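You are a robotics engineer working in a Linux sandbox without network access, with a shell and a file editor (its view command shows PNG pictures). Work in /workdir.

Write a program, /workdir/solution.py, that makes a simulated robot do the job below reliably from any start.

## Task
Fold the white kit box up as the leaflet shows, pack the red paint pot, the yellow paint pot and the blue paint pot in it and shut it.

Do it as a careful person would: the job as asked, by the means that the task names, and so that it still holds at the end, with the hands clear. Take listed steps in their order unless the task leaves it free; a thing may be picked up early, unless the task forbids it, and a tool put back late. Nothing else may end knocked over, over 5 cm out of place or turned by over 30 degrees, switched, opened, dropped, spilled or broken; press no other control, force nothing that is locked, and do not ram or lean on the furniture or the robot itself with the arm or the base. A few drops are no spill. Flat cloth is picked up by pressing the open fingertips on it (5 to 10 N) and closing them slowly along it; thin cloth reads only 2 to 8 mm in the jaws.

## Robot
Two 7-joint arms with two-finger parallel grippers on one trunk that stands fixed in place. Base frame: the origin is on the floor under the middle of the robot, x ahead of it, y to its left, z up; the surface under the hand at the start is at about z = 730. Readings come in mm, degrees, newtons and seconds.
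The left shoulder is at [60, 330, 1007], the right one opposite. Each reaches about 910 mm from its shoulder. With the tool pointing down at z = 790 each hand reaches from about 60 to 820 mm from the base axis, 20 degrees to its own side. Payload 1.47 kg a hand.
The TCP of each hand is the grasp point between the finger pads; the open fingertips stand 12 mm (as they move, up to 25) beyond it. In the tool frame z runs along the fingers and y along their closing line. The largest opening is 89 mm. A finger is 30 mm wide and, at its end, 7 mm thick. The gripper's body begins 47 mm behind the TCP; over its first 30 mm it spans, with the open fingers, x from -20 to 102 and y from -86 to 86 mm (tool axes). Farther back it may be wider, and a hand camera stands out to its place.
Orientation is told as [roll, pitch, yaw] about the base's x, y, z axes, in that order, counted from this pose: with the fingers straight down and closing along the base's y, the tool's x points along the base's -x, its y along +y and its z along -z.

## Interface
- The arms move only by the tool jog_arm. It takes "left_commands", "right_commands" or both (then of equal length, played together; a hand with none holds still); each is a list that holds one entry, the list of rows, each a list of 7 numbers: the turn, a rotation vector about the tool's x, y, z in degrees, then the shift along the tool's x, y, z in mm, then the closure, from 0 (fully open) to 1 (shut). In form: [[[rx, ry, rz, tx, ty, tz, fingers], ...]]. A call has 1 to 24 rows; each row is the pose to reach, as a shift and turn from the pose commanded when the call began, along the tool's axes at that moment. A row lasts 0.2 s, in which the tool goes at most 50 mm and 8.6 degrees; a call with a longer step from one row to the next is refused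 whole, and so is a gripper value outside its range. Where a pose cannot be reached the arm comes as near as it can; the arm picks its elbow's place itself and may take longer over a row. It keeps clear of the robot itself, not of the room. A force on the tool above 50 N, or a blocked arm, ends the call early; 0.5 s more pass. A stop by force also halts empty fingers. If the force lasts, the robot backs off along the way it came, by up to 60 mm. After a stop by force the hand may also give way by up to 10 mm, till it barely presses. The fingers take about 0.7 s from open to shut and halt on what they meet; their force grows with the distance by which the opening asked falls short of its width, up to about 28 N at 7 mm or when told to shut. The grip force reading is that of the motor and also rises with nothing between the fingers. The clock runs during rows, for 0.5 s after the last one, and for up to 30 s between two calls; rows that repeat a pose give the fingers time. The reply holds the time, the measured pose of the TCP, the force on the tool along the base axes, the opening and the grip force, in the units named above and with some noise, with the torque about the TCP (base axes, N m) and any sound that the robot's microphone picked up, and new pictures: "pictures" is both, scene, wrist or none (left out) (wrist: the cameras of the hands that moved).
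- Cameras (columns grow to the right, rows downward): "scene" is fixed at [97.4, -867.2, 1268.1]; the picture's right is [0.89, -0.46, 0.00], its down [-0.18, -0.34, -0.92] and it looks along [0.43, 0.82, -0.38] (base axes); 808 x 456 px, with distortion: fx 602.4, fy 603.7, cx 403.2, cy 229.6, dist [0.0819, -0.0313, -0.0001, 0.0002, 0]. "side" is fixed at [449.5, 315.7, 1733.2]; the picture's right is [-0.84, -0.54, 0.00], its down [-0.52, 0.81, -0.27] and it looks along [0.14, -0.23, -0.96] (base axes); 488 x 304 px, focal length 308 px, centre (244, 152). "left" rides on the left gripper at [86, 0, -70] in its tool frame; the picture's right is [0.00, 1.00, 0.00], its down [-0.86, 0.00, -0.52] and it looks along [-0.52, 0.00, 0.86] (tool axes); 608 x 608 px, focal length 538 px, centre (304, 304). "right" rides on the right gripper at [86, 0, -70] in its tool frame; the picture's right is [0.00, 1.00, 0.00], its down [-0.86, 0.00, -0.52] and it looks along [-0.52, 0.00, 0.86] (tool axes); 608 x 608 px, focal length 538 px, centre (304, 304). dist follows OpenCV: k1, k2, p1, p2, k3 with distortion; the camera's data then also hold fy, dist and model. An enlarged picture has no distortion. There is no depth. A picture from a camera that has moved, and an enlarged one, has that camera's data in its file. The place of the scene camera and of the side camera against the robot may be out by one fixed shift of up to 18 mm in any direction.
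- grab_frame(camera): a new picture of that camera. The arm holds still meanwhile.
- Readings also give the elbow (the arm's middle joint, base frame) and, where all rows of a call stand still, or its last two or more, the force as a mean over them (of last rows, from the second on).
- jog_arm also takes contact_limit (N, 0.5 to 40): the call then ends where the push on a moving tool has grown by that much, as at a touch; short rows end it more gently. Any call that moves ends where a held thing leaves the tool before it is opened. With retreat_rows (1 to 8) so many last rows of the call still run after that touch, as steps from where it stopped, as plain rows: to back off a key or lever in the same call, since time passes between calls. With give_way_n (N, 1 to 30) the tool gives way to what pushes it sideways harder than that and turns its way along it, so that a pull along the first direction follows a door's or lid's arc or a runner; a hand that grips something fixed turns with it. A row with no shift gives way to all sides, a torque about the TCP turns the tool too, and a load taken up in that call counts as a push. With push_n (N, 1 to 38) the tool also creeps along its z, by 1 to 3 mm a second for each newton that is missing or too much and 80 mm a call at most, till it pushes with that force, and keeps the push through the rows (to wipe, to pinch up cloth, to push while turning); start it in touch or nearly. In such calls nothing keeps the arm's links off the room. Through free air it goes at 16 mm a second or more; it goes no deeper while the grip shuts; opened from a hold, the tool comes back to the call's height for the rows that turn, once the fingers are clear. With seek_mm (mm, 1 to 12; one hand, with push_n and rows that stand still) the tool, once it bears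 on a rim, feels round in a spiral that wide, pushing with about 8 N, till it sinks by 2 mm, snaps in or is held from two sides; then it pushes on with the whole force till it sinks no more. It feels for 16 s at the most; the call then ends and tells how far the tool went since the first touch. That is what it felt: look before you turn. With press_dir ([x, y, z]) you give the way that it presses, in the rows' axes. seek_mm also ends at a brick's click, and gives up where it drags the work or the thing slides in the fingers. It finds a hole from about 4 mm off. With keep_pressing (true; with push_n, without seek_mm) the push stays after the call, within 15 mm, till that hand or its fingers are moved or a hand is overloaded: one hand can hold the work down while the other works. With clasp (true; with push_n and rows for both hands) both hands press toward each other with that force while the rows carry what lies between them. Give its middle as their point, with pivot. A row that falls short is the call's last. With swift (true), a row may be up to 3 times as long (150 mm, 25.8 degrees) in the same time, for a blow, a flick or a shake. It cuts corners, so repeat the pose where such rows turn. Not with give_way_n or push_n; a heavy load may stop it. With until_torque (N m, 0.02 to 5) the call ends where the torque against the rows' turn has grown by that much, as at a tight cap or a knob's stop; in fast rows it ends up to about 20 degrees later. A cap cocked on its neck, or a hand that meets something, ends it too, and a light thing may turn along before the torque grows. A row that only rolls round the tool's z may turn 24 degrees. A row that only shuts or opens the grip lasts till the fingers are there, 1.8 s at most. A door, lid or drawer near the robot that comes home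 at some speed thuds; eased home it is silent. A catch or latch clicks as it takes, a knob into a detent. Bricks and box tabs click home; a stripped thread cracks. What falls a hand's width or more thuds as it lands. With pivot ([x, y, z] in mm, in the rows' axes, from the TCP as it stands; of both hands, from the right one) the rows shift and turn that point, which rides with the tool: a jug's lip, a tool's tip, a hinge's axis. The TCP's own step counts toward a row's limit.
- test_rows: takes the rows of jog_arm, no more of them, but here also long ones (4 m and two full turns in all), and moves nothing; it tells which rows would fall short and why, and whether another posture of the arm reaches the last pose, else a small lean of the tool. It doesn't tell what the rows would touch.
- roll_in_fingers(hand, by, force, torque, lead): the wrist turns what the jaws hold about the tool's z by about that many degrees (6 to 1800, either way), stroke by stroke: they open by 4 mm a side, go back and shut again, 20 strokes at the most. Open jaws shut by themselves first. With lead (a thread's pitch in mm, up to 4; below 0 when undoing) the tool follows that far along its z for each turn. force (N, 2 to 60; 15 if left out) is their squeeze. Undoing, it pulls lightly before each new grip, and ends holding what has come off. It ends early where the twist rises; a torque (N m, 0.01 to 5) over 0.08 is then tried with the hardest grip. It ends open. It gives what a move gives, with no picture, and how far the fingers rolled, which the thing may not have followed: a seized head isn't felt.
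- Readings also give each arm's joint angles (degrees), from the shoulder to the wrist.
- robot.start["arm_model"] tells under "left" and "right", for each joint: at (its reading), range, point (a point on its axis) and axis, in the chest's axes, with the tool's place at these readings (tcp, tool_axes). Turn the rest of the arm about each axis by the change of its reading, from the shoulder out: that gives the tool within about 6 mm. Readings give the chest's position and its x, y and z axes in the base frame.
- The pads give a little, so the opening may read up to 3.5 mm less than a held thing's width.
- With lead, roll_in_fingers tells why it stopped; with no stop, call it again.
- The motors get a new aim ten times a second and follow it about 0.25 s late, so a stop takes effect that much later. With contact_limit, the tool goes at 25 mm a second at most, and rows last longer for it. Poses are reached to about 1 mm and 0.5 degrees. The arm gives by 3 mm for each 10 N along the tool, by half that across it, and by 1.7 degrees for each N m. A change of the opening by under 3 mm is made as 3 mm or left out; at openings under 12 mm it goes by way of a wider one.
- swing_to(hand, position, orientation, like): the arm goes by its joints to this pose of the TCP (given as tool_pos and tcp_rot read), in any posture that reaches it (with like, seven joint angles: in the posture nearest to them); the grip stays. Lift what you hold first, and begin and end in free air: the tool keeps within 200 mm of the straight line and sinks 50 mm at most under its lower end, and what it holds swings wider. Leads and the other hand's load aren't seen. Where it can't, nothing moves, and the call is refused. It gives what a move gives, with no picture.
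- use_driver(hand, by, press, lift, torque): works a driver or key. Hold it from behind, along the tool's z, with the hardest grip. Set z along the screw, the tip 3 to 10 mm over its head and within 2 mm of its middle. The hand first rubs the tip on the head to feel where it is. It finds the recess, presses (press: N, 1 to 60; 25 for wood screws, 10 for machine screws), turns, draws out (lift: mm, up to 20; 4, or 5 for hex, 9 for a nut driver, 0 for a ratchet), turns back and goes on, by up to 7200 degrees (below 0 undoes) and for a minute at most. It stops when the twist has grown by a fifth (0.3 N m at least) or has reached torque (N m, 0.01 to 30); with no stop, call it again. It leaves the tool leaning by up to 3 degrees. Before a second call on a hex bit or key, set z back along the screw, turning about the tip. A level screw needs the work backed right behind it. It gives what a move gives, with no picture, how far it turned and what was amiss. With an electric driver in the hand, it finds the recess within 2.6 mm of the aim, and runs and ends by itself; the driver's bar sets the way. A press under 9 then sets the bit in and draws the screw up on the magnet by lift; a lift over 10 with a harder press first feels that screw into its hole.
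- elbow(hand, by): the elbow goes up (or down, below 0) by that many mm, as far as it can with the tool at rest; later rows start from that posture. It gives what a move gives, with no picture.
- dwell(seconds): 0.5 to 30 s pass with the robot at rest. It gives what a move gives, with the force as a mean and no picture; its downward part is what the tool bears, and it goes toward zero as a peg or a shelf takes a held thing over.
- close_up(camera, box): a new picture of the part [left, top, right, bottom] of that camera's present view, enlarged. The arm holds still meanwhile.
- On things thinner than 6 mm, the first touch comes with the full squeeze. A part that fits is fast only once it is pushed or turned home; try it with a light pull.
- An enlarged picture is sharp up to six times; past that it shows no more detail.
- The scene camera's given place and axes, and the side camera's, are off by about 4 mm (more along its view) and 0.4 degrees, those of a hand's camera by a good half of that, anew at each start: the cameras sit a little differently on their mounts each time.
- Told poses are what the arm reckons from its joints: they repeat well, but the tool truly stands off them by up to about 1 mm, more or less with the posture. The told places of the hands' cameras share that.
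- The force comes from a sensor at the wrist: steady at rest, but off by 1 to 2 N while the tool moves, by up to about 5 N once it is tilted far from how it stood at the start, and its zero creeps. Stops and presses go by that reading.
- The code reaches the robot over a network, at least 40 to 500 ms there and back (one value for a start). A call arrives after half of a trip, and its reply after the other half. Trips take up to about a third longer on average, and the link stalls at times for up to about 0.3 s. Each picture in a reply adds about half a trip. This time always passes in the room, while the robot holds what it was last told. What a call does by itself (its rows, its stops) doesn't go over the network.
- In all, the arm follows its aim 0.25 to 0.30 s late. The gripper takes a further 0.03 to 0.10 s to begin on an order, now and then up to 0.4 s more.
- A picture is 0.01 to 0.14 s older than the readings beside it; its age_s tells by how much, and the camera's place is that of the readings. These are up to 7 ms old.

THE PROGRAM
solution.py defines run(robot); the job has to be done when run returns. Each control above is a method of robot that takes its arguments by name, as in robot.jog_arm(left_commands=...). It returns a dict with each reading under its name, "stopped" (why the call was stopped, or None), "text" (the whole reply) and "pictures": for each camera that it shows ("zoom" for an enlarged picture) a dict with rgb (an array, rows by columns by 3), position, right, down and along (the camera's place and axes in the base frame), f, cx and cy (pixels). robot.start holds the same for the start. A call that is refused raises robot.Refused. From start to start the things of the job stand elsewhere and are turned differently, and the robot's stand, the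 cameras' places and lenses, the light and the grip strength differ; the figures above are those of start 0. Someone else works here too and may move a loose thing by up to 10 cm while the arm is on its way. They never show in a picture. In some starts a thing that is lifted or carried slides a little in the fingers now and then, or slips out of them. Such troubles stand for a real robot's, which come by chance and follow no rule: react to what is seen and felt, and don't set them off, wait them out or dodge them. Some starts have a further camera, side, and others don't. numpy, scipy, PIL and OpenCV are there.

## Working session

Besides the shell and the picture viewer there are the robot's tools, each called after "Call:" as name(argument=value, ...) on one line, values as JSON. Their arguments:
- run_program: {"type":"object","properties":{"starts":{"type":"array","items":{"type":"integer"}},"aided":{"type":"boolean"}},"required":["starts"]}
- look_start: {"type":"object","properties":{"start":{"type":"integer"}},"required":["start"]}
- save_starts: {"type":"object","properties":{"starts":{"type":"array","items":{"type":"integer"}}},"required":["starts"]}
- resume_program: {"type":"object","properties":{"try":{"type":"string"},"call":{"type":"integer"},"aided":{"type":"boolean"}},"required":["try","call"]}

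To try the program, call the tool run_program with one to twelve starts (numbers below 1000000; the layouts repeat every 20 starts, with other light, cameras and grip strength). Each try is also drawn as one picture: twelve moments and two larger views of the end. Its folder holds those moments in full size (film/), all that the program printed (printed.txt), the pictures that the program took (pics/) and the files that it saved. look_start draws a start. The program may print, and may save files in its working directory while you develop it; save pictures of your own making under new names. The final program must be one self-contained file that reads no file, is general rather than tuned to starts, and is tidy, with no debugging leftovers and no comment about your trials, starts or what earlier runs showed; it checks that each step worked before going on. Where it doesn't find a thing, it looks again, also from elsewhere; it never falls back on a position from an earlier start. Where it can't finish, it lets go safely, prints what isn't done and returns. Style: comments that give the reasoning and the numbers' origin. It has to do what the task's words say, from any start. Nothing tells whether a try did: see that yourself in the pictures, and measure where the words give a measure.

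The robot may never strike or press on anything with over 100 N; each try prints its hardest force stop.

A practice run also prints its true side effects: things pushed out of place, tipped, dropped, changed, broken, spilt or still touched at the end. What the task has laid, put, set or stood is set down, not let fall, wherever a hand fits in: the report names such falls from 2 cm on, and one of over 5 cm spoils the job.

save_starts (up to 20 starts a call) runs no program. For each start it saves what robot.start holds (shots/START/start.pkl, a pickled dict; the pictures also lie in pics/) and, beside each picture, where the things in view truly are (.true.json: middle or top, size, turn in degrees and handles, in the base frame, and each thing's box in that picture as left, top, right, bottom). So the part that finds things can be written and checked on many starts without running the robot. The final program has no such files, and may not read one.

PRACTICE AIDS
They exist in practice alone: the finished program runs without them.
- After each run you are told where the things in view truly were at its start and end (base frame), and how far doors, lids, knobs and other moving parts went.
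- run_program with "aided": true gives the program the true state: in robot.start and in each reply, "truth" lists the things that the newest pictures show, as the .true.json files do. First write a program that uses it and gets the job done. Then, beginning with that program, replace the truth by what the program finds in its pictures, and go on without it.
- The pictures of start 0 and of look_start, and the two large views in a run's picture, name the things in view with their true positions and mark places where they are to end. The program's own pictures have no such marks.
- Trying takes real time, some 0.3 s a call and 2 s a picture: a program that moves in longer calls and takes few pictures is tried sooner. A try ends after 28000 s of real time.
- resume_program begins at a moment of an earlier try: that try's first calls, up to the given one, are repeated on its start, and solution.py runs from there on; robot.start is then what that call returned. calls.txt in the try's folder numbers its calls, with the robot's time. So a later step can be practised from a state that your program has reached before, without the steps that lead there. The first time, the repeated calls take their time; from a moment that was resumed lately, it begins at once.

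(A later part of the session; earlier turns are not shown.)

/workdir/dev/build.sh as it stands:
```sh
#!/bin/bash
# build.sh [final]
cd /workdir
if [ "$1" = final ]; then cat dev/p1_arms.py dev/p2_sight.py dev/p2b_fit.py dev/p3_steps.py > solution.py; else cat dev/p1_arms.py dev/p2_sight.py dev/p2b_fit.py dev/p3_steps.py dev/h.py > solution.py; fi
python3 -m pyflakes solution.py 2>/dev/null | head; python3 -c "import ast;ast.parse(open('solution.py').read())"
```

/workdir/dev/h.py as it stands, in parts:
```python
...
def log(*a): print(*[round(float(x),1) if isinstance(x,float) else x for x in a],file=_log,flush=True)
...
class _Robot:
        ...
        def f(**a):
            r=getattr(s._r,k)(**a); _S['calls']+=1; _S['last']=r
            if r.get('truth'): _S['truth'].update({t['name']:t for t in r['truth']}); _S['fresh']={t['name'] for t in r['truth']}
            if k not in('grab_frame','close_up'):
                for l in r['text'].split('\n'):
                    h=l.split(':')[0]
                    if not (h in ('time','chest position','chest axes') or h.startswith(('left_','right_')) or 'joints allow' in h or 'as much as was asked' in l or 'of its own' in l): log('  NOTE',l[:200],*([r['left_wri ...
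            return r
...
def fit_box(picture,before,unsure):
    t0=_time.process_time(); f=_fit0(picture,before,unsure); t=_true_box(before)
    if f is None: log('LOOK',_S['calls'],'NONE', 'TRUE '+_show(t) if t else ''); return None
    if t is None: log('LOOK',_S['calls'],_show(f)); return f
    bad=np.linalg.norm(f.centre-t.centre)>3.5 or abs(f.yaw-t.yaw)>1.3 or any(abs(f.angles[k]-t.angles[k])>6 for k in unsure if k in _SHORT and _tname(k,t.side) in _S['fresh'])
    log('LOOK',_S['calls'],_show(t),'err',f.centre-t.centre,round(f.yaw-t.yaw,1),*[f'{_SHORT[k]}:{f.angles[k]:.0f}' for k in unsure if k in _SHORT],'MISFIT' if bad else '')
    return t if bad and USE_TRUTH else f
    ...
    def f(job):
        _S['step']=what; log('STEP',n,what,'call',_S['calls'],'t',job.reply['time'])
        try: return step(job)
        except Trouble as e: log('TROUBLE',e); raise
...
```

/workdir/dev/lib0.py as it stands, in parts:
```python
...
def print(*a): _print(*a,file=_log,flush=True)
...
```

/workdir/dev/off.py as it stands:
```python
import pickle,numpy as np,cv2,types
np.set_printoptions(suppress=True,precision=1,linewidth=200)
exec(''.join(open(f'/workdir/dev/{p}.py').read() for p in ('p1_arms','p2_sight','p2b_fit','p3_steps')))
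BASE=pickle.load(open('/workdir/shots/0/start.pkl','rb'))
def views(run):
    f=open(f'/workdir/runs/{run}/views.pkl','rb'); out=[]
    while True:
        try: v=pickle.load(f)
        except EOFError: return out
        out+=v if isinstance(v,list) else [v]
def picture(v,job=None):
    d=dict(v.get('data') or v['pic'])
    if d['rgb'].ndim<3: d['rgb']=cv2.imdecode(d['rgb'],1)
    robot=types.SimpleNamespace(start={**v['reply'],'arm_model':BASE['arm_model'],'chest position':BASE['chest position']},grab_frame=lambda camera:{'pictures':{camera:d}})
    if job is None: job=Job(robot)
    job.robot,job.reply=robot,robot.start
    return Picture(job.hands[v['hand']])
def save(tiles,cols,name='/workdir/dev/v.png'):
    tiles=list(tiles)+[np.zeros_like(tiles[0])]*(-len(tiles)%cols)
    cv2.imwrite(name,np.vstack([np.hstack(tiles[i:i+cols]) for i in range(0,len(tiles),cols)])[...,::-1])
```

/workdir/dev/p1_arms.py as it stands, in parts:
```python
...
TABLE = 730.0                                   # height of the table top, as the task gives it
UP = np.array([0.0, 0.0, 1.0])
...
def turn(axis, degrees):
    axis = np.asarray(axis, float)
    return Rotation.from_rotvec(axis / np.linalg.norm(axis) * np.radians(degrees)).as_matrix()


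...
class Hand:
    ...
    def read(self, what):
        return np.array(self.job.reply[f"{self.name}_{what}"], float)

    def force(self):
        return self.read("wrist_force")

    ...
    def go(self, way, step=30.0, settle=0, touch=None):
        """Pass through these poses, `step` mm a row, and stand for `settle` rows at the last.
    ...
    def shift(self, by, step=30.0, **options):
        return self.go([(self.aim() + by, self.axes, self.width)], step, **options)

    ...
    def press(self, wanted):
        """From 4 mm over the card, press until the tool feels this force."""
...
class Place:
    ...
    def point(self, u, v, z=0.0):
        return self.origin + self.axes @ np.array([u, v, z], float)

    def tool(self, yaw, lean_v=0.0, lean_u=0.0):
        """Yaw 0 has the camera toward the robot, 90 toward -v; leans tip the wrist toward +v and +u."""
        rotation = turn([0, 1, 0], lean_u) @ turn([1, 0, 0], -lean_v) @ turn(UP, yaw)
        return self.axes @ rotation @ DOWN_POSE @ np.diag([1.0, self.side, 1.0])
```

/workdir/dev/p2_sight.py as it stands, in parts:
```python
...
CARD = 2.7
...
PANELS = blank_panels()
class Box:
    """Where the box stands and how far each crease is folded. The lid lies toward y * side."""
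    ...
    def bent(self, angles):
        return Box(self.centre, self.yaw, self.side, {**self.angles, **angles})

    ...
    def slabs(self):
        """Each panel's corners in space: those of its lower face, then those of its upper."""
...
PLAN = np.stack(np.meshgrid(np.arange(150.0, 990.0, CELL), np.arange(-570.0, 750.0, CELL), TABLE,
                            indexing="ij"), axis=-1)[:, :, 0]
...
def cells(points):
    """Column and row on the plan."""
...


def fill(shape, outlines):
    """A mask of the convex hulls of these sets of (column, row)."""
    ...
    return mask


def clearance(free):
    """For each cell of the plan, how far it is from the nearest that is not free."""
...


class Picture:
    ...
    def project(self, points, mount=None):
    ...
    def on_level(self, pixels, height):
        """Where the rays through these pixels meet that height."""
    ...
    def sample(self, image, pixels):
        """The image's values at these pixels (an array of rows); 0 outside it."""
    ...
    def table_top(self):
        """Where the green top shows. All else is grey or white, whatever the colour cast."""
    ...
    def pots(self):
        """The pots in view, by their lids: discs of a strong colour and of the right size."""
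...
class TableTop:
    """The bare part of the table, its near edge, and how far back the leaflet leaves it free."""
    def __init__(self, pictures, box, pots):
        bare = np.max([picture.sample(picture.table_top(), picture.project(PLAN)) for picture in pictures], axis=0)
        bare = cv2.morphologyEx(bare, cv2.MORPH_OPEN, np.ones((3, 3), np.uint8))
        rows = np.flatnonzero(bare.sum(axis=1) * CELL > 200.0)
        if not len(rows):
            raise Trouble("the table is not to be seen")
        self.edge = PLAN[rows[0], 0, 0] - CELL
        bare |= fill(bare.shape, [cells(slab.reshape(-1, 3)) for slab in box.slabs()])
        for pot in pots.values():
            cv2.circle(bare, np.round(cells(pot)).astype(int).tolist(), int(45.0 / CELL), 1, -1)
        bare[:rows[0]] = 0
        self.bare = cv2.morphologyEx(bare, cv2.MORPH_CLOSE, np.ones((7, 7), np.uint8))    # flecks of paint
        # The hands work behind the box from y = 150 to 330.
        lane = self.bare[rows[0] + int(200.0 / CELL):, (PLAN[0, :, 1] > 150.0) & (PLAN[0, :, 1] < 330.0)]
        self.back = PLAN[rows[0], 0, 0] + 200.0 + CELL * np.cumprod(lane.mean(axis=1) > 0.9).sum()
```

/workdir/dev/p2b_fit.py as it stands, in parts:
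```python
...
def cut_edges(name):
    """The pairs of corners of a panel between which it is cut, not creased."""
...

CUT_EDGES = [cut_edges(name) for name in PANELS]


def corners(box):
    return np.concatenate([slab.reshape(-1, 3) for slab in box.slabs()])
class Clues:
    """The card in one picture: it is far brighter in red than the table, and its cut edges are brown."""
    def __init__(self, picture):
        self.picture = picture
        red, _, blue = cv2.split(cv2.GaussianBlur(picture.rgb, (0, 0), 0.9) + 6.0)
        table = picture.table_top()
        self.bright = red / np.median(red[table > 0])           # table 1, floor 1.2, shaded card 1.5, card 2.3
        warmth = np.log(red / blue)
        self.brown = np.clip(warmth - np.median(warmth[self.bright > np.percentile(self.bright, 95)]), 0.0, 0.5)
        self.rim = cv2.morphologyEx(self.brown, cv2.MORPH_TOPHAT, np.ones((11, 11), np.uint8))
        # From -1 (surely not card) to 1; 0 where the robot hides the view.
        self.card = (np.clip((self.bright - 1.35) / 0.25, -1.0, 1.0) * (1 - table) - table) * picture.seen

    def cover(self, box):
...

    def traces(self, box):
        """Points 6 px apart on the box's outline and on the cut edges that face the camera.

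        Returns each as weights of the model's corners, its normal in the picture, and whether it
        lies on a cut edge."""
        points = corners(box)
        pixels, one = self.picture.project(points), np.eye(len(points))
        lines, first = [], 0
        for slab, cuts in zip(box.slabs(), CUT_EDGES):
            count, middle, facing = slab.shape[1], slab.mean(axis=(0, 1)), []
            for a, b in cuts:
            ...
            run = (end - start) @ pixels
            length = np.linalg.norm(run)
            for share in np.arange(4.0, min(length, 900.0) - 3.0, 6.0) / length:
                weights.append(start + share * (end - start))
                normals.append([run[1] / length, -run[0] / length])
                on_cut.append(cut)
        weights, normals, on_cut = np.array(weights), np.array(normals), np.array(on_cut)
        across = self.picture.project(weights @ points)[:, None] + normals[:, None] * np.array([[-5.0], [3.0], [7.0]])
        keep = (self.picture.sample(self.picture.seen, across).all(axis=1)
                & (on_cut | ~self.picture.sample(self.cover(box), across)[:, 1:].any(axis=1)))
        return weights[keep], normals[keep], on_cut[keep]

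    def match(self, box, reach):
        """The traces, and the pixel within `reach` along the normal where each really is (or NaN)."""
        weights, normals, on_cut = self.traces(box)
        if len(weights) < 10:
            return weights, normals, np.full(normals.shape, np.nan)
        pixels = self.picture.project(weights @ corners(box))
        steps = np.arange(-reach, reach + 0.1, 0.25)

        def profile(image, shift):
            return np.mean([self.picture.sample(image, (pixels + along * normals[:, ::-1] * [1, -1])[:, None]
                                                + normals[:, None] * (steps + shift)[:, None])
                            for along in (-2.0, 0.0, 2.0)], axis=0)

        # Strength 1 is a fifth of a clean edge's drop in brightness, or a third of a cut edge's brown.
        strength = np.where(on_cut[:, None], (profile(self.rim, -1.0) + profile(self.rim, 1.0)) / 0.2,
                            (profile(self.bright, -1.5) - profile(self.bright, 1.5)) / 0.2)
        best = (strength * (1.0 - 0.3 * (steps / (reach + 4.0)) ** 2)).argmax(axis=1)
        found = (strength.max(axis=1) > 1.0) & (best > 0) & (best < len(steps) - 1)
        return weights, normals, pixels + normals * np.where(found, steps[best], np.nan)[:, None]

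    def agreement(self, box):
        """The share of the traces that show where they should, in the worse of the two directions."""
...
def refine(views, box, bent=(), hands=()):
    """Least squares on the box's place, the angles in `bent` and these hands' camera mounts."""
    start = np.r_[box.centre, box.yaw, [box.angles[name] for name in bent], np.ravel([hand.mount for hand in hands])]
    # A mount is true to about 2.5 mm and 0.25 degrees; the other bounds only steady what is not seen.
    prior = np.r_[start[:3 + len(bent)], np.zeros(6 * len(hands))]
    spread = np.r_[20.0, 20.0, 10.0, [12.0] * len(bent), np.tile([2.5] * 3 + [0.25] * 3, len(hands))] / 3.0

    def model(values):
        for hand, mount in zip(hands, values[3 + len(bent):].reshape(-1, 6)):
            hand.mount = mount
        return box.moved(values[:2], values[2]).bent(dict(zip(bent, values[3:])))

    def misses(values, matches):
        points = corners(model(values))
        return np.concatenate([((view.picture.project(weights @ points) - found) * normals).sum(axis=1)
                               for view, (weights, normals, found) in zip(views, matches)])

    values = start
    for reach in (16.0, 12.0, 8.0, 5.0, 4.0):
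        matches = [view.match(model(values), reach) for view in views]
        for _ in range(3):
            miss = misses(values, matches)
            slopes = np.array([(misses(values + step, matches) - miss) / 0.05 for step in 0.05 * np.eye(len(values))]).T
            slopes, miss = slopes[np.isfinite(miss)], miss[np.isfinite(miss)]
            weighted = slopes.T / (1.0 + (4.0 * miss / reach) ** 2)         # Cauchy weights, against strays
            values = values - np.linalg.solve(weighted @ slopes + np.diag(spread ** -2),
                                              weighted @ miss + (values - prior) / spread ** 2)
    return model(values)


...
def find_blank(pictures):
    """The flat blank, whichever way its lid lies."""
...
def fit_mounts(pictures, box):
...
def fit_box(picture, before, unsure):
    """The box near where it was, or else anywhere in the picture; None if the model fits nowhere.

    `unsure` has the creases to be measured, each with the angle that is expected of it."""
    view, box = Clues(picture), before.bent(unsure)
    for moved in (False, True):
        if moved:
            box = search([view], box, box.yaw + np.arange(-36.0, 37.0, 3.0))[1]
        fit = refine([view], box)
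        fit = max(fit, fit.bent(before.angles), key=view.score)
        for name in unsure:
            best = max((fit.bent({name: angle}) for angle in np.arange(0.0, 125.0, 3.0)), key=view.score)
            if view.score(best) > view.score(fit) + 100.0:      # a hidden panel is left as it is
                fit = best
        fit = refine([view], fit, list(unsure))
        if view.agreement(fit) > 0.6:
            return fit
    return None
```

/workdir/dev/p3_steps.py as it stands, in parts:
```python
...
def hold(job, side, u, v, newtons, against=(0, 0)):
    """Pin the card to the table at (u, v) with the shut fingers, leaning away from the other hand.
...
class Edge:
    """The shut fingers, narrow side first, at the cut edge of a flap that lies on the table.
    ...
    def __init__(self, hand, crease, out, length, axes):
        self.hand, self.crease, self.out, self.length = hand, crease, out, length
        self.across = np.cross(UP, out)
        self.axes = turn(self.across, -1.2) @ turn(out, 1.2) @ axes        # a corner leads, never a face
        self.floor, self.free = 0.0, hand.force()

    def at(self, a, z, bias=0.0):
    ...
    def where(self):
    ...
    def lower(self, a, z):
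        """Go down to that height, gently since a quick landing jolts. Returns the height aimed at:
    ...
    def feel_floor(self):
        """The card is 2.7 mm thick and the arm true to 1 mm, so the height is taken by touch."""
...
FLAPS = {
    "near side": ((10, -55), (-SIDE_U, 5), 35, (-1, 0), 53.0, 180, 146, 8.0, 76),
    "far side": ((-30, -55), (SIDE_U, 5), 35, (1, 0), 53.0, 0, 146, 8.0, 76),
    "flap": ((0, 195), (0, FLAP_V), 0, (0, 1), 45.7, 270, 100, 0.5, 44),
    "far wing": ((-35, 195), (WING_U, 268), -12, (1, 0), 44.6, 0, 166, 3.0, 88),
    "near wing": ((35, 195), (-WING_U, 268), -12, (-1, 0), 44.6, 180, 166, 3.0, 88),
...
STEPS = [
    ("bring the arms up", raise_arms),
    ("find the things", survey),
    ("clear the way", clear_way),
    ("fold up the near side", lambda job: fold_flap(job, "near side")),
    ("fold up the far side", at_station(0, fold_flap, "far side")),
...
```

```bash
cd /workdir; grep -E -A2 "^give" runs/045_start22/log.txt; grep -E "PRE|POST|SPIKE" runs/045_start22/log.txt | sed -E 's/ +/ /g; s/np.float64//g; s/([0-9]\.[0-9])[0-9]+/\1/g' | cut -c1-190
```

```text
give [[ 0.7 -0.1  0.3]
 [-0.1  0.2 -0. ]
 [ 0.3 -0.   0.4]]
PRE plain -0.4 1.3 0.1 [-0.1 -0.1 1.3] [ 0. -0.4 0.1] [ -9.8 -20.3 30.4 179.1 32. 22.1 -10.2] [ 6. 293.8 1298.1]
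POST plain ((44.4), (-0.1)) [-3.8 1.4 4.8] [-12. -18.2 30.7 177.5 30. 21.6 -9.8]
PRE hover -0.3 2.6 -0.0 [-0.2 -0.2 0.2] [ 0.2 -0.2 0. ] [ -9.1 -20.2 29.1 179.1 30.2 22.1 -9. ] [ 7. 296. 1298.1]
POST hover ((44.6), (0.1)) [-3.5 -0.9 1.5] [-11.1 -18.1 29.4 177.4 28.3 21.7 -8.7]
PRE slow -0.2 3.0 -0.2 [-0.8 0.3 3. ] [ 0.3 -0.3 0.1] [ -8.1 -20. 27.7 179.2 29. 21.7 -8.1] [ 7.8 298. 1298.1]
SPIKE slow
PRE lean 0.2 4.7 0.9 [-2.5 -0.9 4.7] [ 0.1 -0.1 -0.1] [-10.4 -17.9 37.2 175.8 -3. 25.7 28.2] [ 17.2 290.1 1299. ]
POST lean ((44.4), (0.7)) [-5.5 -0.7 10.1] [-13.3 -16.1 38. 174.3 -5.5 25.3 29. ]
PRE tilt3 -0.2 1.8 -0.0 [0.8 0.5 1.8] [ 0. -0.2 -0.2] [ 4.8 -19.1 6.5 180. 19.2 20.1 -6.4] [ 13.1 328. 1301.1]
POST tilt3 ((44.1), (-0.0)) [-3.2 0.1 5.2] [ 4.2 -17. 6.4 178.3 18.6 19.9 -6.6]
PRE plain -0.1 3.1 -0.2 [-0.7 1.3 3.1] [0. 0. 0.] [ 2.3 -19.1 11.8 179.8 15.2 20.5 0. ] [ 11.9 320.8 1301.1]
POST plain ((43.0), (-0.0)) [-0.9 0.5 2.9] [ 1.2 -16.8 11.9 178. 14.2 19.9 0. ]
PRE hover -0.1 3.0 0.9 [-0.2 0.2 0.2] [0.1 0.1 0. ] [ 2.4 -19.5 11.5 179.7 14.8 21. 0.3] [ 10. 322.1 1300.1]
POST hover ((43.0), (0.5)) [-0.3 -0.1 -0.1] [ 1.3 -17. 11.5 178. 13.9 20.2 0.1]
PRE slow -0.1 3.0 -0.1 [-1.5 0.2 3. ] [0.1 0.1 0. ] [ 1.5 -19.2 13. 179.7 16.1 20.7 -0.6] [ 12.2 319. 1301. ]
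POST slow ((42.9), (-0.0)) [-1.2 -1.3 2.9] [ 0.3 -16.8 13.1 177.9 15.1 20.1 -0.6]
PRE lean -0.1 2.4 0.9 [0.2 1.3 2.4] [ 0. -0.3 0. ] [ -9.6 -17.5 35.5 175.8 -4.7 25.4 29.2] [ 18. 291.9 1299. ]
POST lean ((43.2), (0.8)) [-3.5 -0.5 5.7] [-12.3 -15.7 36.2 174.2 -7.2 25.2 29.7]
PRE tilt3 -0.2 2.7 0.2 [-0.7 0.7 2.7] [ 0. -0.1 -0.2] [ 4. -19. 7.3 179.9 19.6 20.4 -6.8] [ 13. 327. 1300.9]
POST tilt3 ((42.5), (0.0)) [-1.6 0.2 4. ] [ 3.5 -16.7 7.1 178.1 19.1 19.9 -7.1]
PRE plain -0.2 1.7 -0.2 [0.6 1. 1.7] [ 0.1 0. -0.1] [ 1.7 -19. 12.5 179.7 15.5 20.5 -0.4] [ 13.1 319.9 1301.1]
POST plain ((42.6), (-0.1)) [0.3 0.4 2.3] [ 0.6 -16.8 12.5 177.9 14.5 20. -0.5]
PRE hover -0.1 2.3 0.0 [ 0.1 -0.2 0. ] [ 0.1 0.1 -0.2] [ 0.9 -19.1 13.7 179.6 16.7 20.8 -1.2] [ 11.9 318.1 1301. ]
POST hover ((42.2), (0.6)) [ 0.1 -0.2 0.2] [ -0.4 -16.8 13.8 177.7 15.6 20.4 -1.2]
PRE slow -0.2 2.7 -0.1 [-0.5 0.7 2.7] [ 0.1 0. -0.1] [ 1.1 -19. 13.3 179.6 16.3 20.6 -0.8] [ 12.9 319.1 1301.1]
POST slow ((42.5), (-0.0)) [-2.4 -1.6 4.1] [ 0. -16.7 13.4 177.8 15.3 20.1 -1. ]
PRE lean 0.0 9.1 0.6 [-4.6 -0.3 9.1] [ 0.2 -0.1 -0.3] [-11.2 -17.6 37.6 175.6 -3.5 25.6 28.2] [ 18. 289. 1299.1]
POST lean ((42.9), (0.7)) [-6.6 -0.4 10.6] [-14.1 -15.8 38.5 174. -6.1 25.3 29. ]
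PRE tilt3 -0.1 2.4 0.3 [ 0.3 -0.2 2.4] [ 0.1 0.2 -0.3] [ 4. -18.8 7. 179.6 19. 20.7 -6.5] [ 14. 327.1 1301.1]
POST tilt3 ((42.0), (0.2)) [-1.4 1.1 4.2] [ 3.4 -16.5 6.9 177.8 18.3 20.2 -6.6]
PRE plain 0.1 3.1 0.0 [-1.4 -0.8 3.1] [ 0.1 0.1 -0.1] [ 1.8 -18.9 11.9 179.5 15.1 20.7 -0.4] [ 12.9 320.9 1301.1]
SPIKE plain
PRE hover -0.2 3.2 0.0 [ 0. -0.2 -0.3] [ 0.1 0.1 -0.1] [ 2.3 -19.1 11.7 179.7 15. 20.7 0. ] [ 12.1 321. 1300.9]
POST hover ((43.2), (0.5)) [-0.2 -0.4 -0.2] [ 1.2 -16.9 11.8 177.9 14. 20.3 0. ]
PRE slow -0.1 1.5 0.1 [0.7 0. 1.5] [ 0.1 0. -0.1] [ 2.5 -19.1 11.5 179.7 14.8 20.5 0.2] [ 13.1 322. 1300.9]
SPIKE slow
PRE lean 0.1 7.4 0.8 [-2.4 1.3 7.4] [-0.1 -0. 0.3] [ -8. -17.2 33.3 175.7 -6.1 25.8 30.2] [ 19.9 295. 1300. ]
POST lean ((44.1), (0.5)) [-5.7 -0.1 10.3] [-10.4 -15.2 33.9 174. -8.4 25.6 30.8]
PRE tilt3 -0.0 2.1 0.3 [0.2 1. 2.1] [-0. 0. 0.2] [ 6.5 -19.1 3.7 180. 16.5 20.2 -4.3] [ 14. 332. 1301.]
POST tilt3 ((43.5), (0.2)) [-3.1 0.8 5.7] [ 6.1 -16.8 3.4 178.2 16.1 19.9 -4.7]
```

```bash
cd /workdir && cat > dev/opts.py <<'E'
USE_TRUTH=False; RESUME=[("044_start22",11)]; LAST=11; TRIES=1
INJECT='''
def exp(job):
    held, crease, aside, out, length, yaw, angle, seconds, least = FLAPS["near wing"]
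    place = hold(job, 1, *held, 33.0, out); hand=place.worker; floor=None
    for rep in range(12):
      for var in (3,-5.4,0):
        if var==0 and rep%2: continue
        edge = Edge(hand, place.point(*crease), out[0]*place.u, length, place.tool(yaw,var))
        try:
            if floor is None: edge.feel_floor(); floor=edge.floor
            z=edge.lower(length+9, floor-0.6)
            fz=(hand.force()-edge.free)[2]
            hand.go([edge.at(length+1.5,z)], 1.5, settle=1)
            log('POST',var,fz,edge.where(),hand.force()-edge.free)
        except Trouble as e:
            log('SPIKE',var); hand.shift(10*edge.out+10*UP)
            place.holder.unloaded=None; place.holder.shift(4*UP); place.holder.press(25*UP)
STEPS[11]=('exp',exp)
'''
E
dev/build.sh
```

```text
(no output)
```

Call:
resume_program(try="044_start22", call=313, aided=false)

```text
start 22: the program ran to its end; ended at 867 s after 104 calls; force stops 1, the hardest at 50 N; side effects: kit box lid is still touched; picture: runs/046_start22/film.png
truly, at the start (base frame, mm): white kit box middle [459.0, 167.0, 731.0], turned -9.0 degrees; red paint pot middle [435.0, -197.0, 744.0], turned -122.0 degrees; white kit box inside top [459.0, 169.0, 733.0], turned -9.0 degrees; yellow paint pot middle [438.0, -99.0, 744.0], turned 18.0 degrees; blue paint pot middle [522.0, -193.0, 744.0], turned 121.0 degrees; white kit box inner wall middle [433.0, -3.0, 731.0], turned to -0.0 degrees (shut 90.0, open 0.0); white kit box left side middle [337.0, 186.0, 731.0], turned to 0.0 degrees (shut 90.0, open 0.0); white kit box back wall middle [476.0, 279.0, 731.0], turned to -0.0 degrees (shut 90.0, open 0.0); white kit box left back ear middle [354.0, 297.0, 731.0], turned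 to 0.0 degrees (shut 90.0, open 0.0); white kit box wall top middle [438.0, 26.0, 731.0], turned to -0.0 degrees (shut 90.0, open 0.0); white kit box front wall middle [442.0, 55.0, 731.0], turned to -0.0 degrees (shut 90.0, open 0.0); white kit box left front ear middle [321.0, 74.0, 731.0], turned to -0.0 degrees (shut 90.0, open 0.0); white kit box right front ear middle [564.0, 37.0, 731.0], turned to -0.0 degrees (shut 90.0, open 0.0); white kit box right side middle [581.0, 149.0, 731.0], turned to 0.0 degrees (shut 90.0, open 0.0); white kit box lid middle [492.0, 386.0, 731.0], turned to 0.0 degrees (shut 90.0, open 0.0); white kit box left lid wing middle [381.0, 406.0, 731.0], turned to 0.0 degrees (shut 90.0, open 0.0)
truly, at the end (base frame, mm): white kit box middle [430.0, 30.0, 732.0], turned 1.0 degrees; red paint pot middle [435.0, -197.0, 744.0], turned -122.0 degrees; yellow paint pot middle [350.0, -168.0, 744.0], turned 18.0 degrees; blue paint pot middle [522.0, -193.0, 744.0], turned 121.0 degrees; white kit box lid middle [427.0, 251.0, 731.0], turned to 0.1 degrees (shut 90.0, open 0.0); white kit box left lid wing middle [315.0, 253.0, 732.0], turned to 0.2 degrees (shut 90.0, open 0.0); white kit box right lid wing middle [516.0, 255.0, 752.0], turned to 97.8 degrees (shut 90.0, open 0.0); white kit box back wall middle [429.0, 143.0, 731.0], turned to -0.1 degrees (shut 90.0, open 0.0); white kit box right back ear middle [497.0, 115.0, 759.0], turned to 86.8 degrees (shut 90.0, open 0.0); white kit box left back ear middle [361.0, 114.0, 759.0], turned to 86.3 degrees (shut 90.0, open 0.0); white kit box lid flap middle [426.0, 345.0, 749.0], turned to 53.8 degrees (shut 90.0, open 0.0); white kit box right side middle [527.0, 31.0, 758.0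], turned to 88.9 degrees (shut 90.0, open 0.0); white kit box left side middle [333.0, 29.0, 758.0], turned to 88.9 degrees (shut 90.0, open 0.0); white kit box inner wall middle [431.0, -50.0, 759.0], turned to 95.2 degrees (shut 90.0, open 0.0); white kit box wall top middle [431.0, -54.0, 785.0], turned to 84.0 degrees (shut 90.0, open 0.0); white kit box left front ear middle [363.0, -54.0, 759.0], turned to 89.6 degrees (shut 90.0, open 0.0)
truly, parts that move: white kit box inner wall turns from 90 (shut) to 0 (open) degrees: -0 at the start, -0 to 95.2 on the way, 95.2 at the end; white kit box left side turns from 90 (shut) to 0 (open) degrees: 0 at the start, 0 to 88.9 on the way, 88.9 at the end; white kit box back wall turns from 90 (shut) to 0 (open) degrees: -0 at the start, -0.1 to -0 on the way, -0.1 at the end; white kit box left back ear turns from 90 (shut) to 0 (open) degrees: 0 at the start, 0 to 86.5 on the way, 86.3 at the end; white kit box wall top turns from 90 (shut) to 0 (open) degrees: -0 at the start, -0 to 84.3 on the way, 84 at the end; white kit box front wall turns from 90 (shut) to 0 (open) degrees: -0 at the start, -0 to -0 on the way, -0 at the end; white kit box left front ear turns from 90 (shut) to 0 (open) degrees: -0 at the start, -0 to 89.6 on the way, 89.6 at the end; white kit box right front ear turns from 90 (shut) to 0 (open) degrees: -0 at the start, -0 to 89.6 on the way, 89.6 at the end
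```

```bash
cd /workdir; grep -E "POST|SPIKE" runs/046_start22/log.txt | sed -E 's/ +/ /g; s/np.float64//g; s/([0-9]\.[0-9])[0-9]+/\1/g' | cut -c1-190 | sort -k2,2 -s
```

```text
POST -5.4 1.5 ((45.4), (0.2)) [-1.5 0.4 3.6]
POST -5.4 2.5 ((47.6), (0.0)) [-1.8 0.3 4.7]
POST -5.4 1.9 ((47.4), (0.0)) [-3.4 0. 5.9]
POST -5.4 2.9 ((46.9), (0.0)) [-2.5 0.3 4.5]
POST -5.4 2.9 ((47.3), (0.0)) [-2.7 1.2 4.9]
POST -5.4 3.7 ((47.2), (-0.1)) [-3.3 0.4 5.4]
POST -5.4 5.2 ((47.7), (-0.0)) [-5.6 -0.4 9.3]
POST -5.4 3.9 ((46.6), (0.3)) [-2.8 -0.4 5. ]
POST -5.4 1.6 ((47.0), (0.0)) [-3.8 -0.1 5.6]
POST -5.4 1.6 ((46.2), (-0.0)) [-2.4 0.2 4.5]
POST -5.4 3.5 ((46.3), (0.2)) [-2.2 0.1 4.4]
POST -5.4 3.6 ((46.7), (0.0)) [-2.8 0.1 4.7]
POST 0 1.8 ((45.9), (-0.0)) [-0.8 0.3 2.9]
POST 0 4.2 ((45.9), (-0.2)) [-0.5 0.4 2.8]
POST 0 1.2 ((45.9), (-0.3)) [-0.2 -0.1 0.5]
SPIKE 0
POST 0 0.0 ((46.0), (0.0)) [-0.1 -0.3 1.6]
POST 0 3.4 ((46.1), (0.0)) [-0.7 0.9 2.9]
POST 3 2.4 ((47.1), (0.0)) [-2.8 1.3 5.1]
POST 3 2.9 ((45.4), (-0.0)) [-1.6 1. 3.4]
POST 3 2.0 ((47.5), (0.1)) [-2.4 -0.6 5.3]
POST 3 -0.2 ((46.0), (0.0)) [-2.3 1.7 5.7]
POST 3 3.7 ((46.3), (-0.0)) [-1.9 0.6 3.5]
POST 3 2.2 ((46.9), (0.1)) [-2.4 0.5 4.6]
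POST 3 3.7 ((47.0), (-0.0)) [-2.9 1.4 4.6]
POST 3 5.5 ((46.3), (0.0)) [-1.7 1. 4. ]
POST 3 3.4 ((46.5), (-0.0)) [-2.2 1. 4.5]
POST 3 3.4 ((45.7), (0.2)) [-1.8 0.8 4.1]
POST 3 5.0 ((47.5), (0.0)) [-5. 1.6 9. ]
POST 3 4.2 ((46.5), (0.1)) [-2.3 0.3 4.1]
```

```bash
cd /workdir && python3 - <<'E'
s=open('dev/p3_steps.py').read()
s=s.replace('''        self.axes = turn(self.across, -1.2) @ turn(out, 1.2) @ axes        # a corner leads, never a face
''','''        # A corner leads: a tip that lies flat on the table chatters as it slides, up to a force stop.
        self.axes = turn(self.across, -1.2) @ turn(out, 4.0) @ axes
''')
open('dev/p3_steps.py','w').write(s)
E
cat > dev/t4.py <<'E'
"""evaluate fit_box on all stored looks; prior = truth-based (previous true angles for the unsure creases)"""
from off import *
import sys,time,glob,os,multiprocessing as mp
SH={'near side':'NS','far side':'FS','near back ear':'NBE','far back ear':'FBE','near front ear':'NFE','far front ear':'FFE','front wall':'FW','wall top':'WT','inner wall':'IW','back wall':'BW','lid':'LID','near wing':'NW','far wing':'FWG','flap':'LF'}
def setup(V):
    job=None; P=[]
    S=[v for v in V if v['who'] in('overlook<survey','calibrate<survey')][:6]
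    for v in S: p=picture(v,job); job=p.hand.job; P.append(p)
    b=find_blank(P[:2]); b=fit_mounts(P,b); pots={}
    for p in P[:2]: pots.update(p.pots())
    job.table=TableTop(P[:2],b,pots); job.box=b
    return job
def one(run):
    cv2.setNumThreads(1); V=views(run); job=setup(V); out=[]; last=None; same=None
    for v in V:
        if not v['who'].startswith('look') or v['true'] is None: continue
        p=picture(v,job); tr=Box(*v['true']); pr=Box(*v['prior']); un=dict(v['bent'])
        if len(un)>6: continue
        if un.get('lid')==93.0: tr=tr.bent({'back wall':88.,'lid':94.})
        if un.get('lid')==12.0: tr=tr.bent({'back wall':37.,'lid':12.})
        if pr.angles['front wall']>100: pr=pr.bent({'front wall':90.})
        if pr.angles['lid']<-3: pr=pr.bent({'lid':0. if 'lid' in un or pr.angles['back wall']<20 else 12.,'back wall':0. if 'lid' in un or pr.angles['back wall']<20 else 37.})
        t=time.time(); f=fit_box(p,pr,un); t=time.time()-t
        if f is None: out.append((run,v['call'],v['step'],None)); continue
        out.append((run,v['call'],v['step'],np.linalg.norm(f.centre-tr.centre),abs(f.yaw-tr.yaw),Clues(p).agreement(f),{SH[k]:(round(f.angles[k]),round(tr.angles[k])) for k in un},t))
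    return out
if __name__=='__main__':
    runs=[os.path.basename(d) for a in sys.argv[1:] for d in sorted(glob.glob(f'/workdir/runs/{a}_start*'))]
    R=sum(mp.Pool().map(one,runs,1),[])
    G=[r for r in R if r[3] is not None]
    print(len(R),'looks; none',len(R)-len(G),'pos mean/max',np.mean([r[3] for r in G]).round(2),max(r[3] for r in G).round(1),'yaw',np.mean([r[4] for r in G]).round(2),'agree pct',np.percentile([r[5] for r in G],[0,1,5,50]).round(2).tolist(),'time',np.mean([r[7] for r in G]).round(2),max(r[7] for r in G))
    for k in SH.values():
        e=[r[6][k][0]-r[6][k][1] for r in G if k in r[6]]
        if e: print(k,len(e),min(e),round(np.mean(e),1),max(e),end=' | ')
    print()
    for r in R:
        if r[3] is None: print(r)
        elif r[3]>3.5 or r[4]>1.3 or r[5]<0.66 or any(abs(a-b)>6 for a,b in r[6].values()): print(r[:3],round(r[3],1),round(r[4],1),round(r[5],2),r[6])
E
nproc; cd dev; export OMP_NUM_THREADS=1 OPENBLAS_NUM_THREADS=1; time python3 t4.py 044 039 | cut -c1-260
```

```text
2
909 looks; none 5 pos mean/max 1.21 6.8 yaw 0.16 agree pct [0.61, 0.72, 0.79, 0.91] time 0.58 3.5064878463745117
NS 163 -2 -0.5 1 | FS 161 -2 -0.2 1 | NBE 24 -1 -0.8 0 | FBE 24 -1 -0.6 0 | NFE 24 -1 -0.5 0 | FFE 24 -2 -0.3 0 | FW 28 -1 1.4 38 | WT 7 -1 13.1 29 | IW 7 -12 -2.3 0 | BW 42 -2 0.1 25 | LID 42 -37 -1.8 18 | NW 24 -1 0.1 2 | FWG 21 -2 -0.9 0 | LF 21 0 0.2 2 | 
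('044_start20', 431, 'shut the lid') 0.8 0.5 0.76 {'BW': (87, 88), 'LID': (112, 94)}
('044_start22', 478, 'shut the lid', None)
('044_start23', 202, 'fold and lock the front wall', None)
('044_start23', 416, 'shut the lid') 1.6 0.2 0.79 {'BW': (87, 88), 'LID': (103, 94)}
('044_start30', 200, 'fold and lock the front wall') 0.6 0.1 0.73 {'FW': (128, 90), 'NS': (90, 89), 'FS': (88, 89)}
('044_start30', 361, 'shut the lid', None)
('044_start30', 363, 'shut the lid') 1.4 0.3 0.65 {}
('044_start30', 391, 'shut the lid') 1.1 0.3 0.81 {'BW': (62, 37), 'LID': (-24, 12)}
('044_start30', 393, 'shut the lid') 6.8 0.3 0.61 {}
('044_start30', 413, 'shut the lid') 2.5 0.4 0.8 {'BW': (87, 88), 'LID': (103, 94)}
('044_start33', 416, 'shut the lid') 1.4 0.1 0.71 {'BW': (87, 88), 'LID': (57, 94)}
('044_start33', 418, 'shut the lid') 1.3 0.3 0.63 {}
('044_start33', 438, 'shut the lid') 1.5 0.2 0.7 {'BW': (87, 88), 'LID': (58, 94)}
('044_start33', 440, 'shut the lid') 1.5 0.1 0.63 {}
('044_start33', 460, 'shut the lid') 1.3 0.0 0.69 {'BW': (87, 88), 'LID': (58, 94)}
('044_start37', 410, 'shut the lid') 3.6 0.5 0.8 {'BW': (87, 88), 'LID': (103, 94)}
('039_start14', 186, 'fold and lock the front wall') 1.1 0.1 0.95 {'FW': (1, 0), 'WT': (29, 0), 'IW': (-1, 0)}
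('039_start16', 421, 'shut the lid') 1.4 0.4 0.8 {'BW': (87, 88), 'LID': (103, 94)}
('039_start18', 196, 'fold and lock the front wall') 0.9 0.1 0.85 {'FW': (51, 52), 'WT': (41, 34), 'IW': (60, 72)}
('039_start2', 201, 'fold and lock the front wall') 1.6 0.2 0.96 {'FW': (0, 0), 'WT': (29, 0), 'IW': (-1, 0)}
('039_start2', 264, 'fold and lock the front wall', None)
('039_start4', 197, 'fold and lock the front wall') 0.1 0.1 0.96 {'FW': (0, 0), 'WT': (29, 0), 'IW': (-1, 0)}
('039_start5', 71, 'fold up the far side') 4.0 0.1 0.8 {}
('039_start5', 80, 'fold up the far side') 3.9 0.3 0.83 {'NS': (84, 85), 'FS': (1, 0)}
('039_start5', 424, 'shut the lid') 4.6 0.5 0.71 {'BW': (86, 88), 'LID': (98, 94)}
('039_start7', 218, 'fold and lock the front wall', None)
('039_start7', 400, 'shut the lid') 0.7 0.1 0.89 {'BW': (39, 37), 'LID': (3, 12)}
real	5m21.189s
user	10m23.849s
sys	0m0.884s
```

```bash
cd /workdir && cp dev/p2b_fit.py dev/p2b_fit.old && python3 - <<'E'
s=open('dev/p2b_fit.py').read()
s=s.replace('''CUT_EDGES = [cut_edges(name) for name in PANELS]
''','''CUT_EDGES = [cut_edges(name) for name in PANELS]
# How far a crease can stand folded: these panels then meet others, and the rest spring back from more.
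MOST = {**dict.fromkeys(PANELS, 124.0), "front wall": 92.0, "wall top": 92.0, "back wall": 92.0, "lid": 96.0}
''')
s=s.replace('''        red, _, blue = cv2.split(cv2.GaussianBlur(picture.rgb, (0, 0), 0.9) + 6.0)
        table = picture.table_top()
        self.bright = red / np.median(red[table > 0])           # table 1, floor 1.2, shaded card 1.5, card 2.3
        warmth = np.log(red / blue)
        self.brown = np.clip(warmth - np.median(warmth[self.bright > np.percentile(self.bright, 95)]), 0.0, 0.5)
        self.rim = cv2.morphologyEx(self.brown, cv2.MORPH_TOPHAT, np.ones((11, 11), np.uint8))
        # From -1 (surely not card) to 1; 0 where the robot hides the view.
        self.card = (np.clip((self.bright - 1.35) / 0.25, -1.0, 1.0) * (1 - table) - table) * picture.seen
''','''        red, green, blue = cv2.split(cv2.GaussianBlur(picture.rgb, (0, 0), 0.9) + 6.0)
        table = picture.table_top()
        bright = red / np.median(red[table > 0])                # table 1, floor 1.2, shaded card 1.5, card 2.3
        self.white = bright + np.log(red / green)               # in deep shade, only its hue tells the card
        warmth = np.log(red / blue)
        brown = np.clip(warmth - np.median(warmth[bright > np.percentile(bright, 95)]), 0.0, 0.5)
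        self.rim = cv2.morphologyEx(brown, cv2.MORPH_TOPHAT, np.ones((11, 11), np.uint8))
        # From -1 (surely not card) to 1; 0 where the robot hides the view or white may be the leaflet.
        self.card = (np.clip((bright - 1.35) / 0.25, -1.0, 1.0) * (1 - table) - table) * picture.seen
        if picture.hand.job.table:
            spots = picture.on_level(np.mgrid[:red.shape[1], :red.shape[0]].T, TABLE)
            self.card = np.minimum(self.card, picture.sample(picture.hand.job.table.before_leaflet, cells(spots)))
''')
s=s.replace('''    def traces(self, box):
        """Points 6 px apart on the box's outline and on the cut edges that face the camera.
''','''    def hidden(self, box, spots):
        """Which of these points lie behind a panel."""
        pixels, hidden = self.picture.project(spots)[None], np.zeros(len(spots), bool)
        for slab in box.slabs():
            face, normal = slab.mean(axis=0), (slab[1, 0] - slab[0, 0]) / CARD
            behind = (spots - face[0]) @ normal * np.sign((self.picture.position - face[0]) @ normal) < -CARD / 2
            if behind.any():
                hidden |= behind & (self.picture.sample(fill(self.card.shape, [self.picture.project(face)]), pixels)[0] > 0)
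        return hidden

    def traces(self, box):
        """Points 6 px apart on the box's outline and on the cut edges that the camera can see.
''')
s=s.replace('''        keep = (self.picture.sample(self.picture.seen, across).all(axis=1)
                & (on_cut | ~self.picture.sample(self.cover(box), across)[:, 1:].any(axis=1)))
        return weights[keep], normals[keep], on_cut[keep]
''','''        covered = np.where(on_cut, self.hidden(box, weights @ points),
                           self.picture.sample(self.cover(box), across)[:, 1:].any(axis=1))
        keep = self.picture.sample(self.picture.seen, across).all(axis=1) & ~covered
        return weights[keep], normals[keep], on_cut[keep]
''')
s=s.replace("(profile(self.bright, -1.5) - profile(self.bright, 1.5)) / 0.2)","(profile(self.white, -1.5) - profile(self.white, 1.5)) / 0.2)")
s=s.replace('''                                              weighted @ miss + (values - prior) / spread ** 2)
''','''                                              weighted @ miss + (values - prior) / spread ** 2)
            values[3:3 + len(bent)] = np.clip(values[3:3 + len(bent)], 0.0, [MOST[name] for name in bent])
''')
s=s.replace("np.arange(0.0, 125.0, 3.0)","np.arange(0.0, MOST[name], 3.0)")
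open('dev/p2b_fit.py','w').write(s)
s=open('dev/p2_sight.py').read()
s=s.replace('''        # The hands work behind the box''','''        # The leaflet stands more than 250 mm from the edge, and hides the table behind it.
        blocked = np.cumsum((self.bare == 0) & (PLAN[..., 0] > self.edge + 250.0), axis=0) > 0
        self.before_leaflet = (clearance(~blocked) > 12.0).astype(np.float32)
        # The hands work behind the box''')
open('dev/p2_sight.py','w').write(s)
E
cd dev; export OMP_NUM_THREADS=1 OPENBLAS_NUM_THREADS=1; python3 - <<'E'
from t4 import *
T=[]
for run in ('044_start33','044_start22','044_start20','044_start36'):
    V=views(run); job=setup(V); v=[v for v in V if v['who'].startswith('look')][-1]
    c=Clues(picture(v,job)); T.append(np.repeat((127+127*c.card).astype(np.uint8)[...,None],3,2))
    T.append(cv2.resize(np.dstack([job.table.bare*255,job.table.before_leaflet*255,job.table.bare*0]).astype(np.uint8),(608,608),interpolation=0))
save([cv2.resize(t,(400,400)) for t in T],4)
E
```

```text
(no output)
```

View /workdir/dev/v.png

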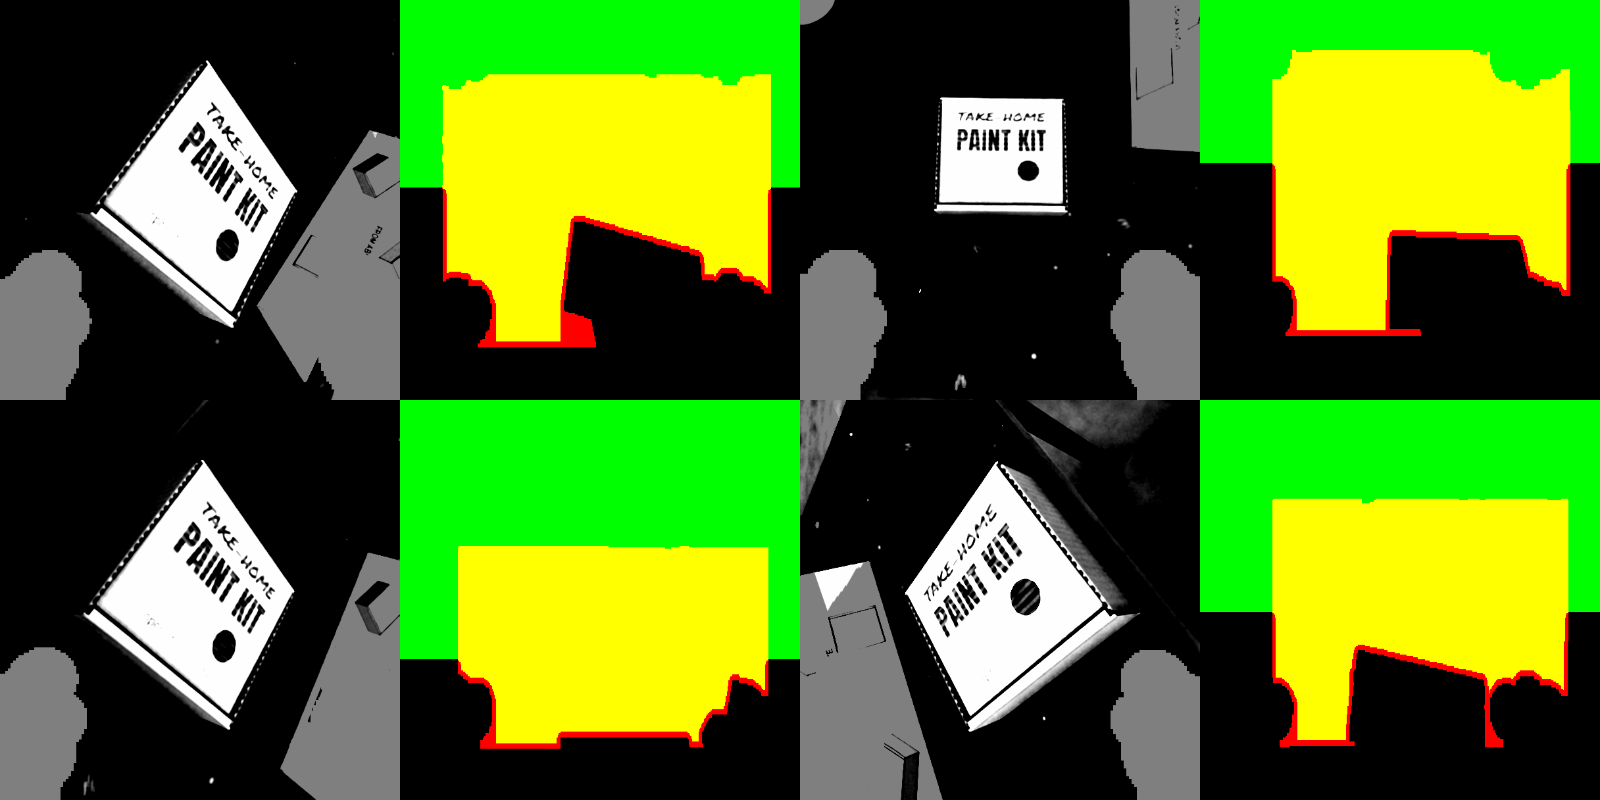

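```bash
cd /workdir/dev; export OMP_NUM_THREADS=1 OPENBLAS_NUM_THREADS=1; time timeout 575 python3 t4.py 044 | cut -c1-260
```

```text
480 looks; none 3 pos mean/max 1.36 6.8 yaw 0.18 agree pct [0.61, 0.79, 0.82, 0.92] time 0.64 2.0373642444610596
NS 85 -2 -0.5 1 | FS 84 -1 -0.1 1 | NBE 12 -1 -0.8 0 | FBE 12 -1 -0.6 0 | NFE 12 -1 -0.3 0 | FFE 12 -1 -0.1 0 | FW 13 -2 -0.2 1 | BW 27 -2 -0.4 3 | LID 27 -4 0.3 2 | NW 14 -1 0.1 2 | FWG 12 -2 -0.8 0 | LF 12 0 0.1 1 | 
('044_start24', 224, "fold up the lid's flap") 3.5 0.7 0.93 {}
('044_start24', 403, 'shut the lid') 3.5 0.1 0.91 {'BW': (36, 37), 'LID': (12, 12)}
('044_start24', 405, 'shut the lid') 3.5 0.6 0.89 {}
('044_start30', 361, 'shut the lid', None)
('044_start30', 363, 'shut the lid') 1.5 0.3 0.64 {}
('044_start30', 393, 'shut the lid') 6.8 0.3 0.61 {}
('044_start33', 418, 'shut the lid', None)
('044_start33', 440, 'shut the lid', None)
('044_start37', 410, 'shut the lid') 3.5 0.6 0.95 {'BW': (87, 88), 'LID': (96, 94)}
real	3m4.348s
user	5m53.007s
sys	0m7.021s
```

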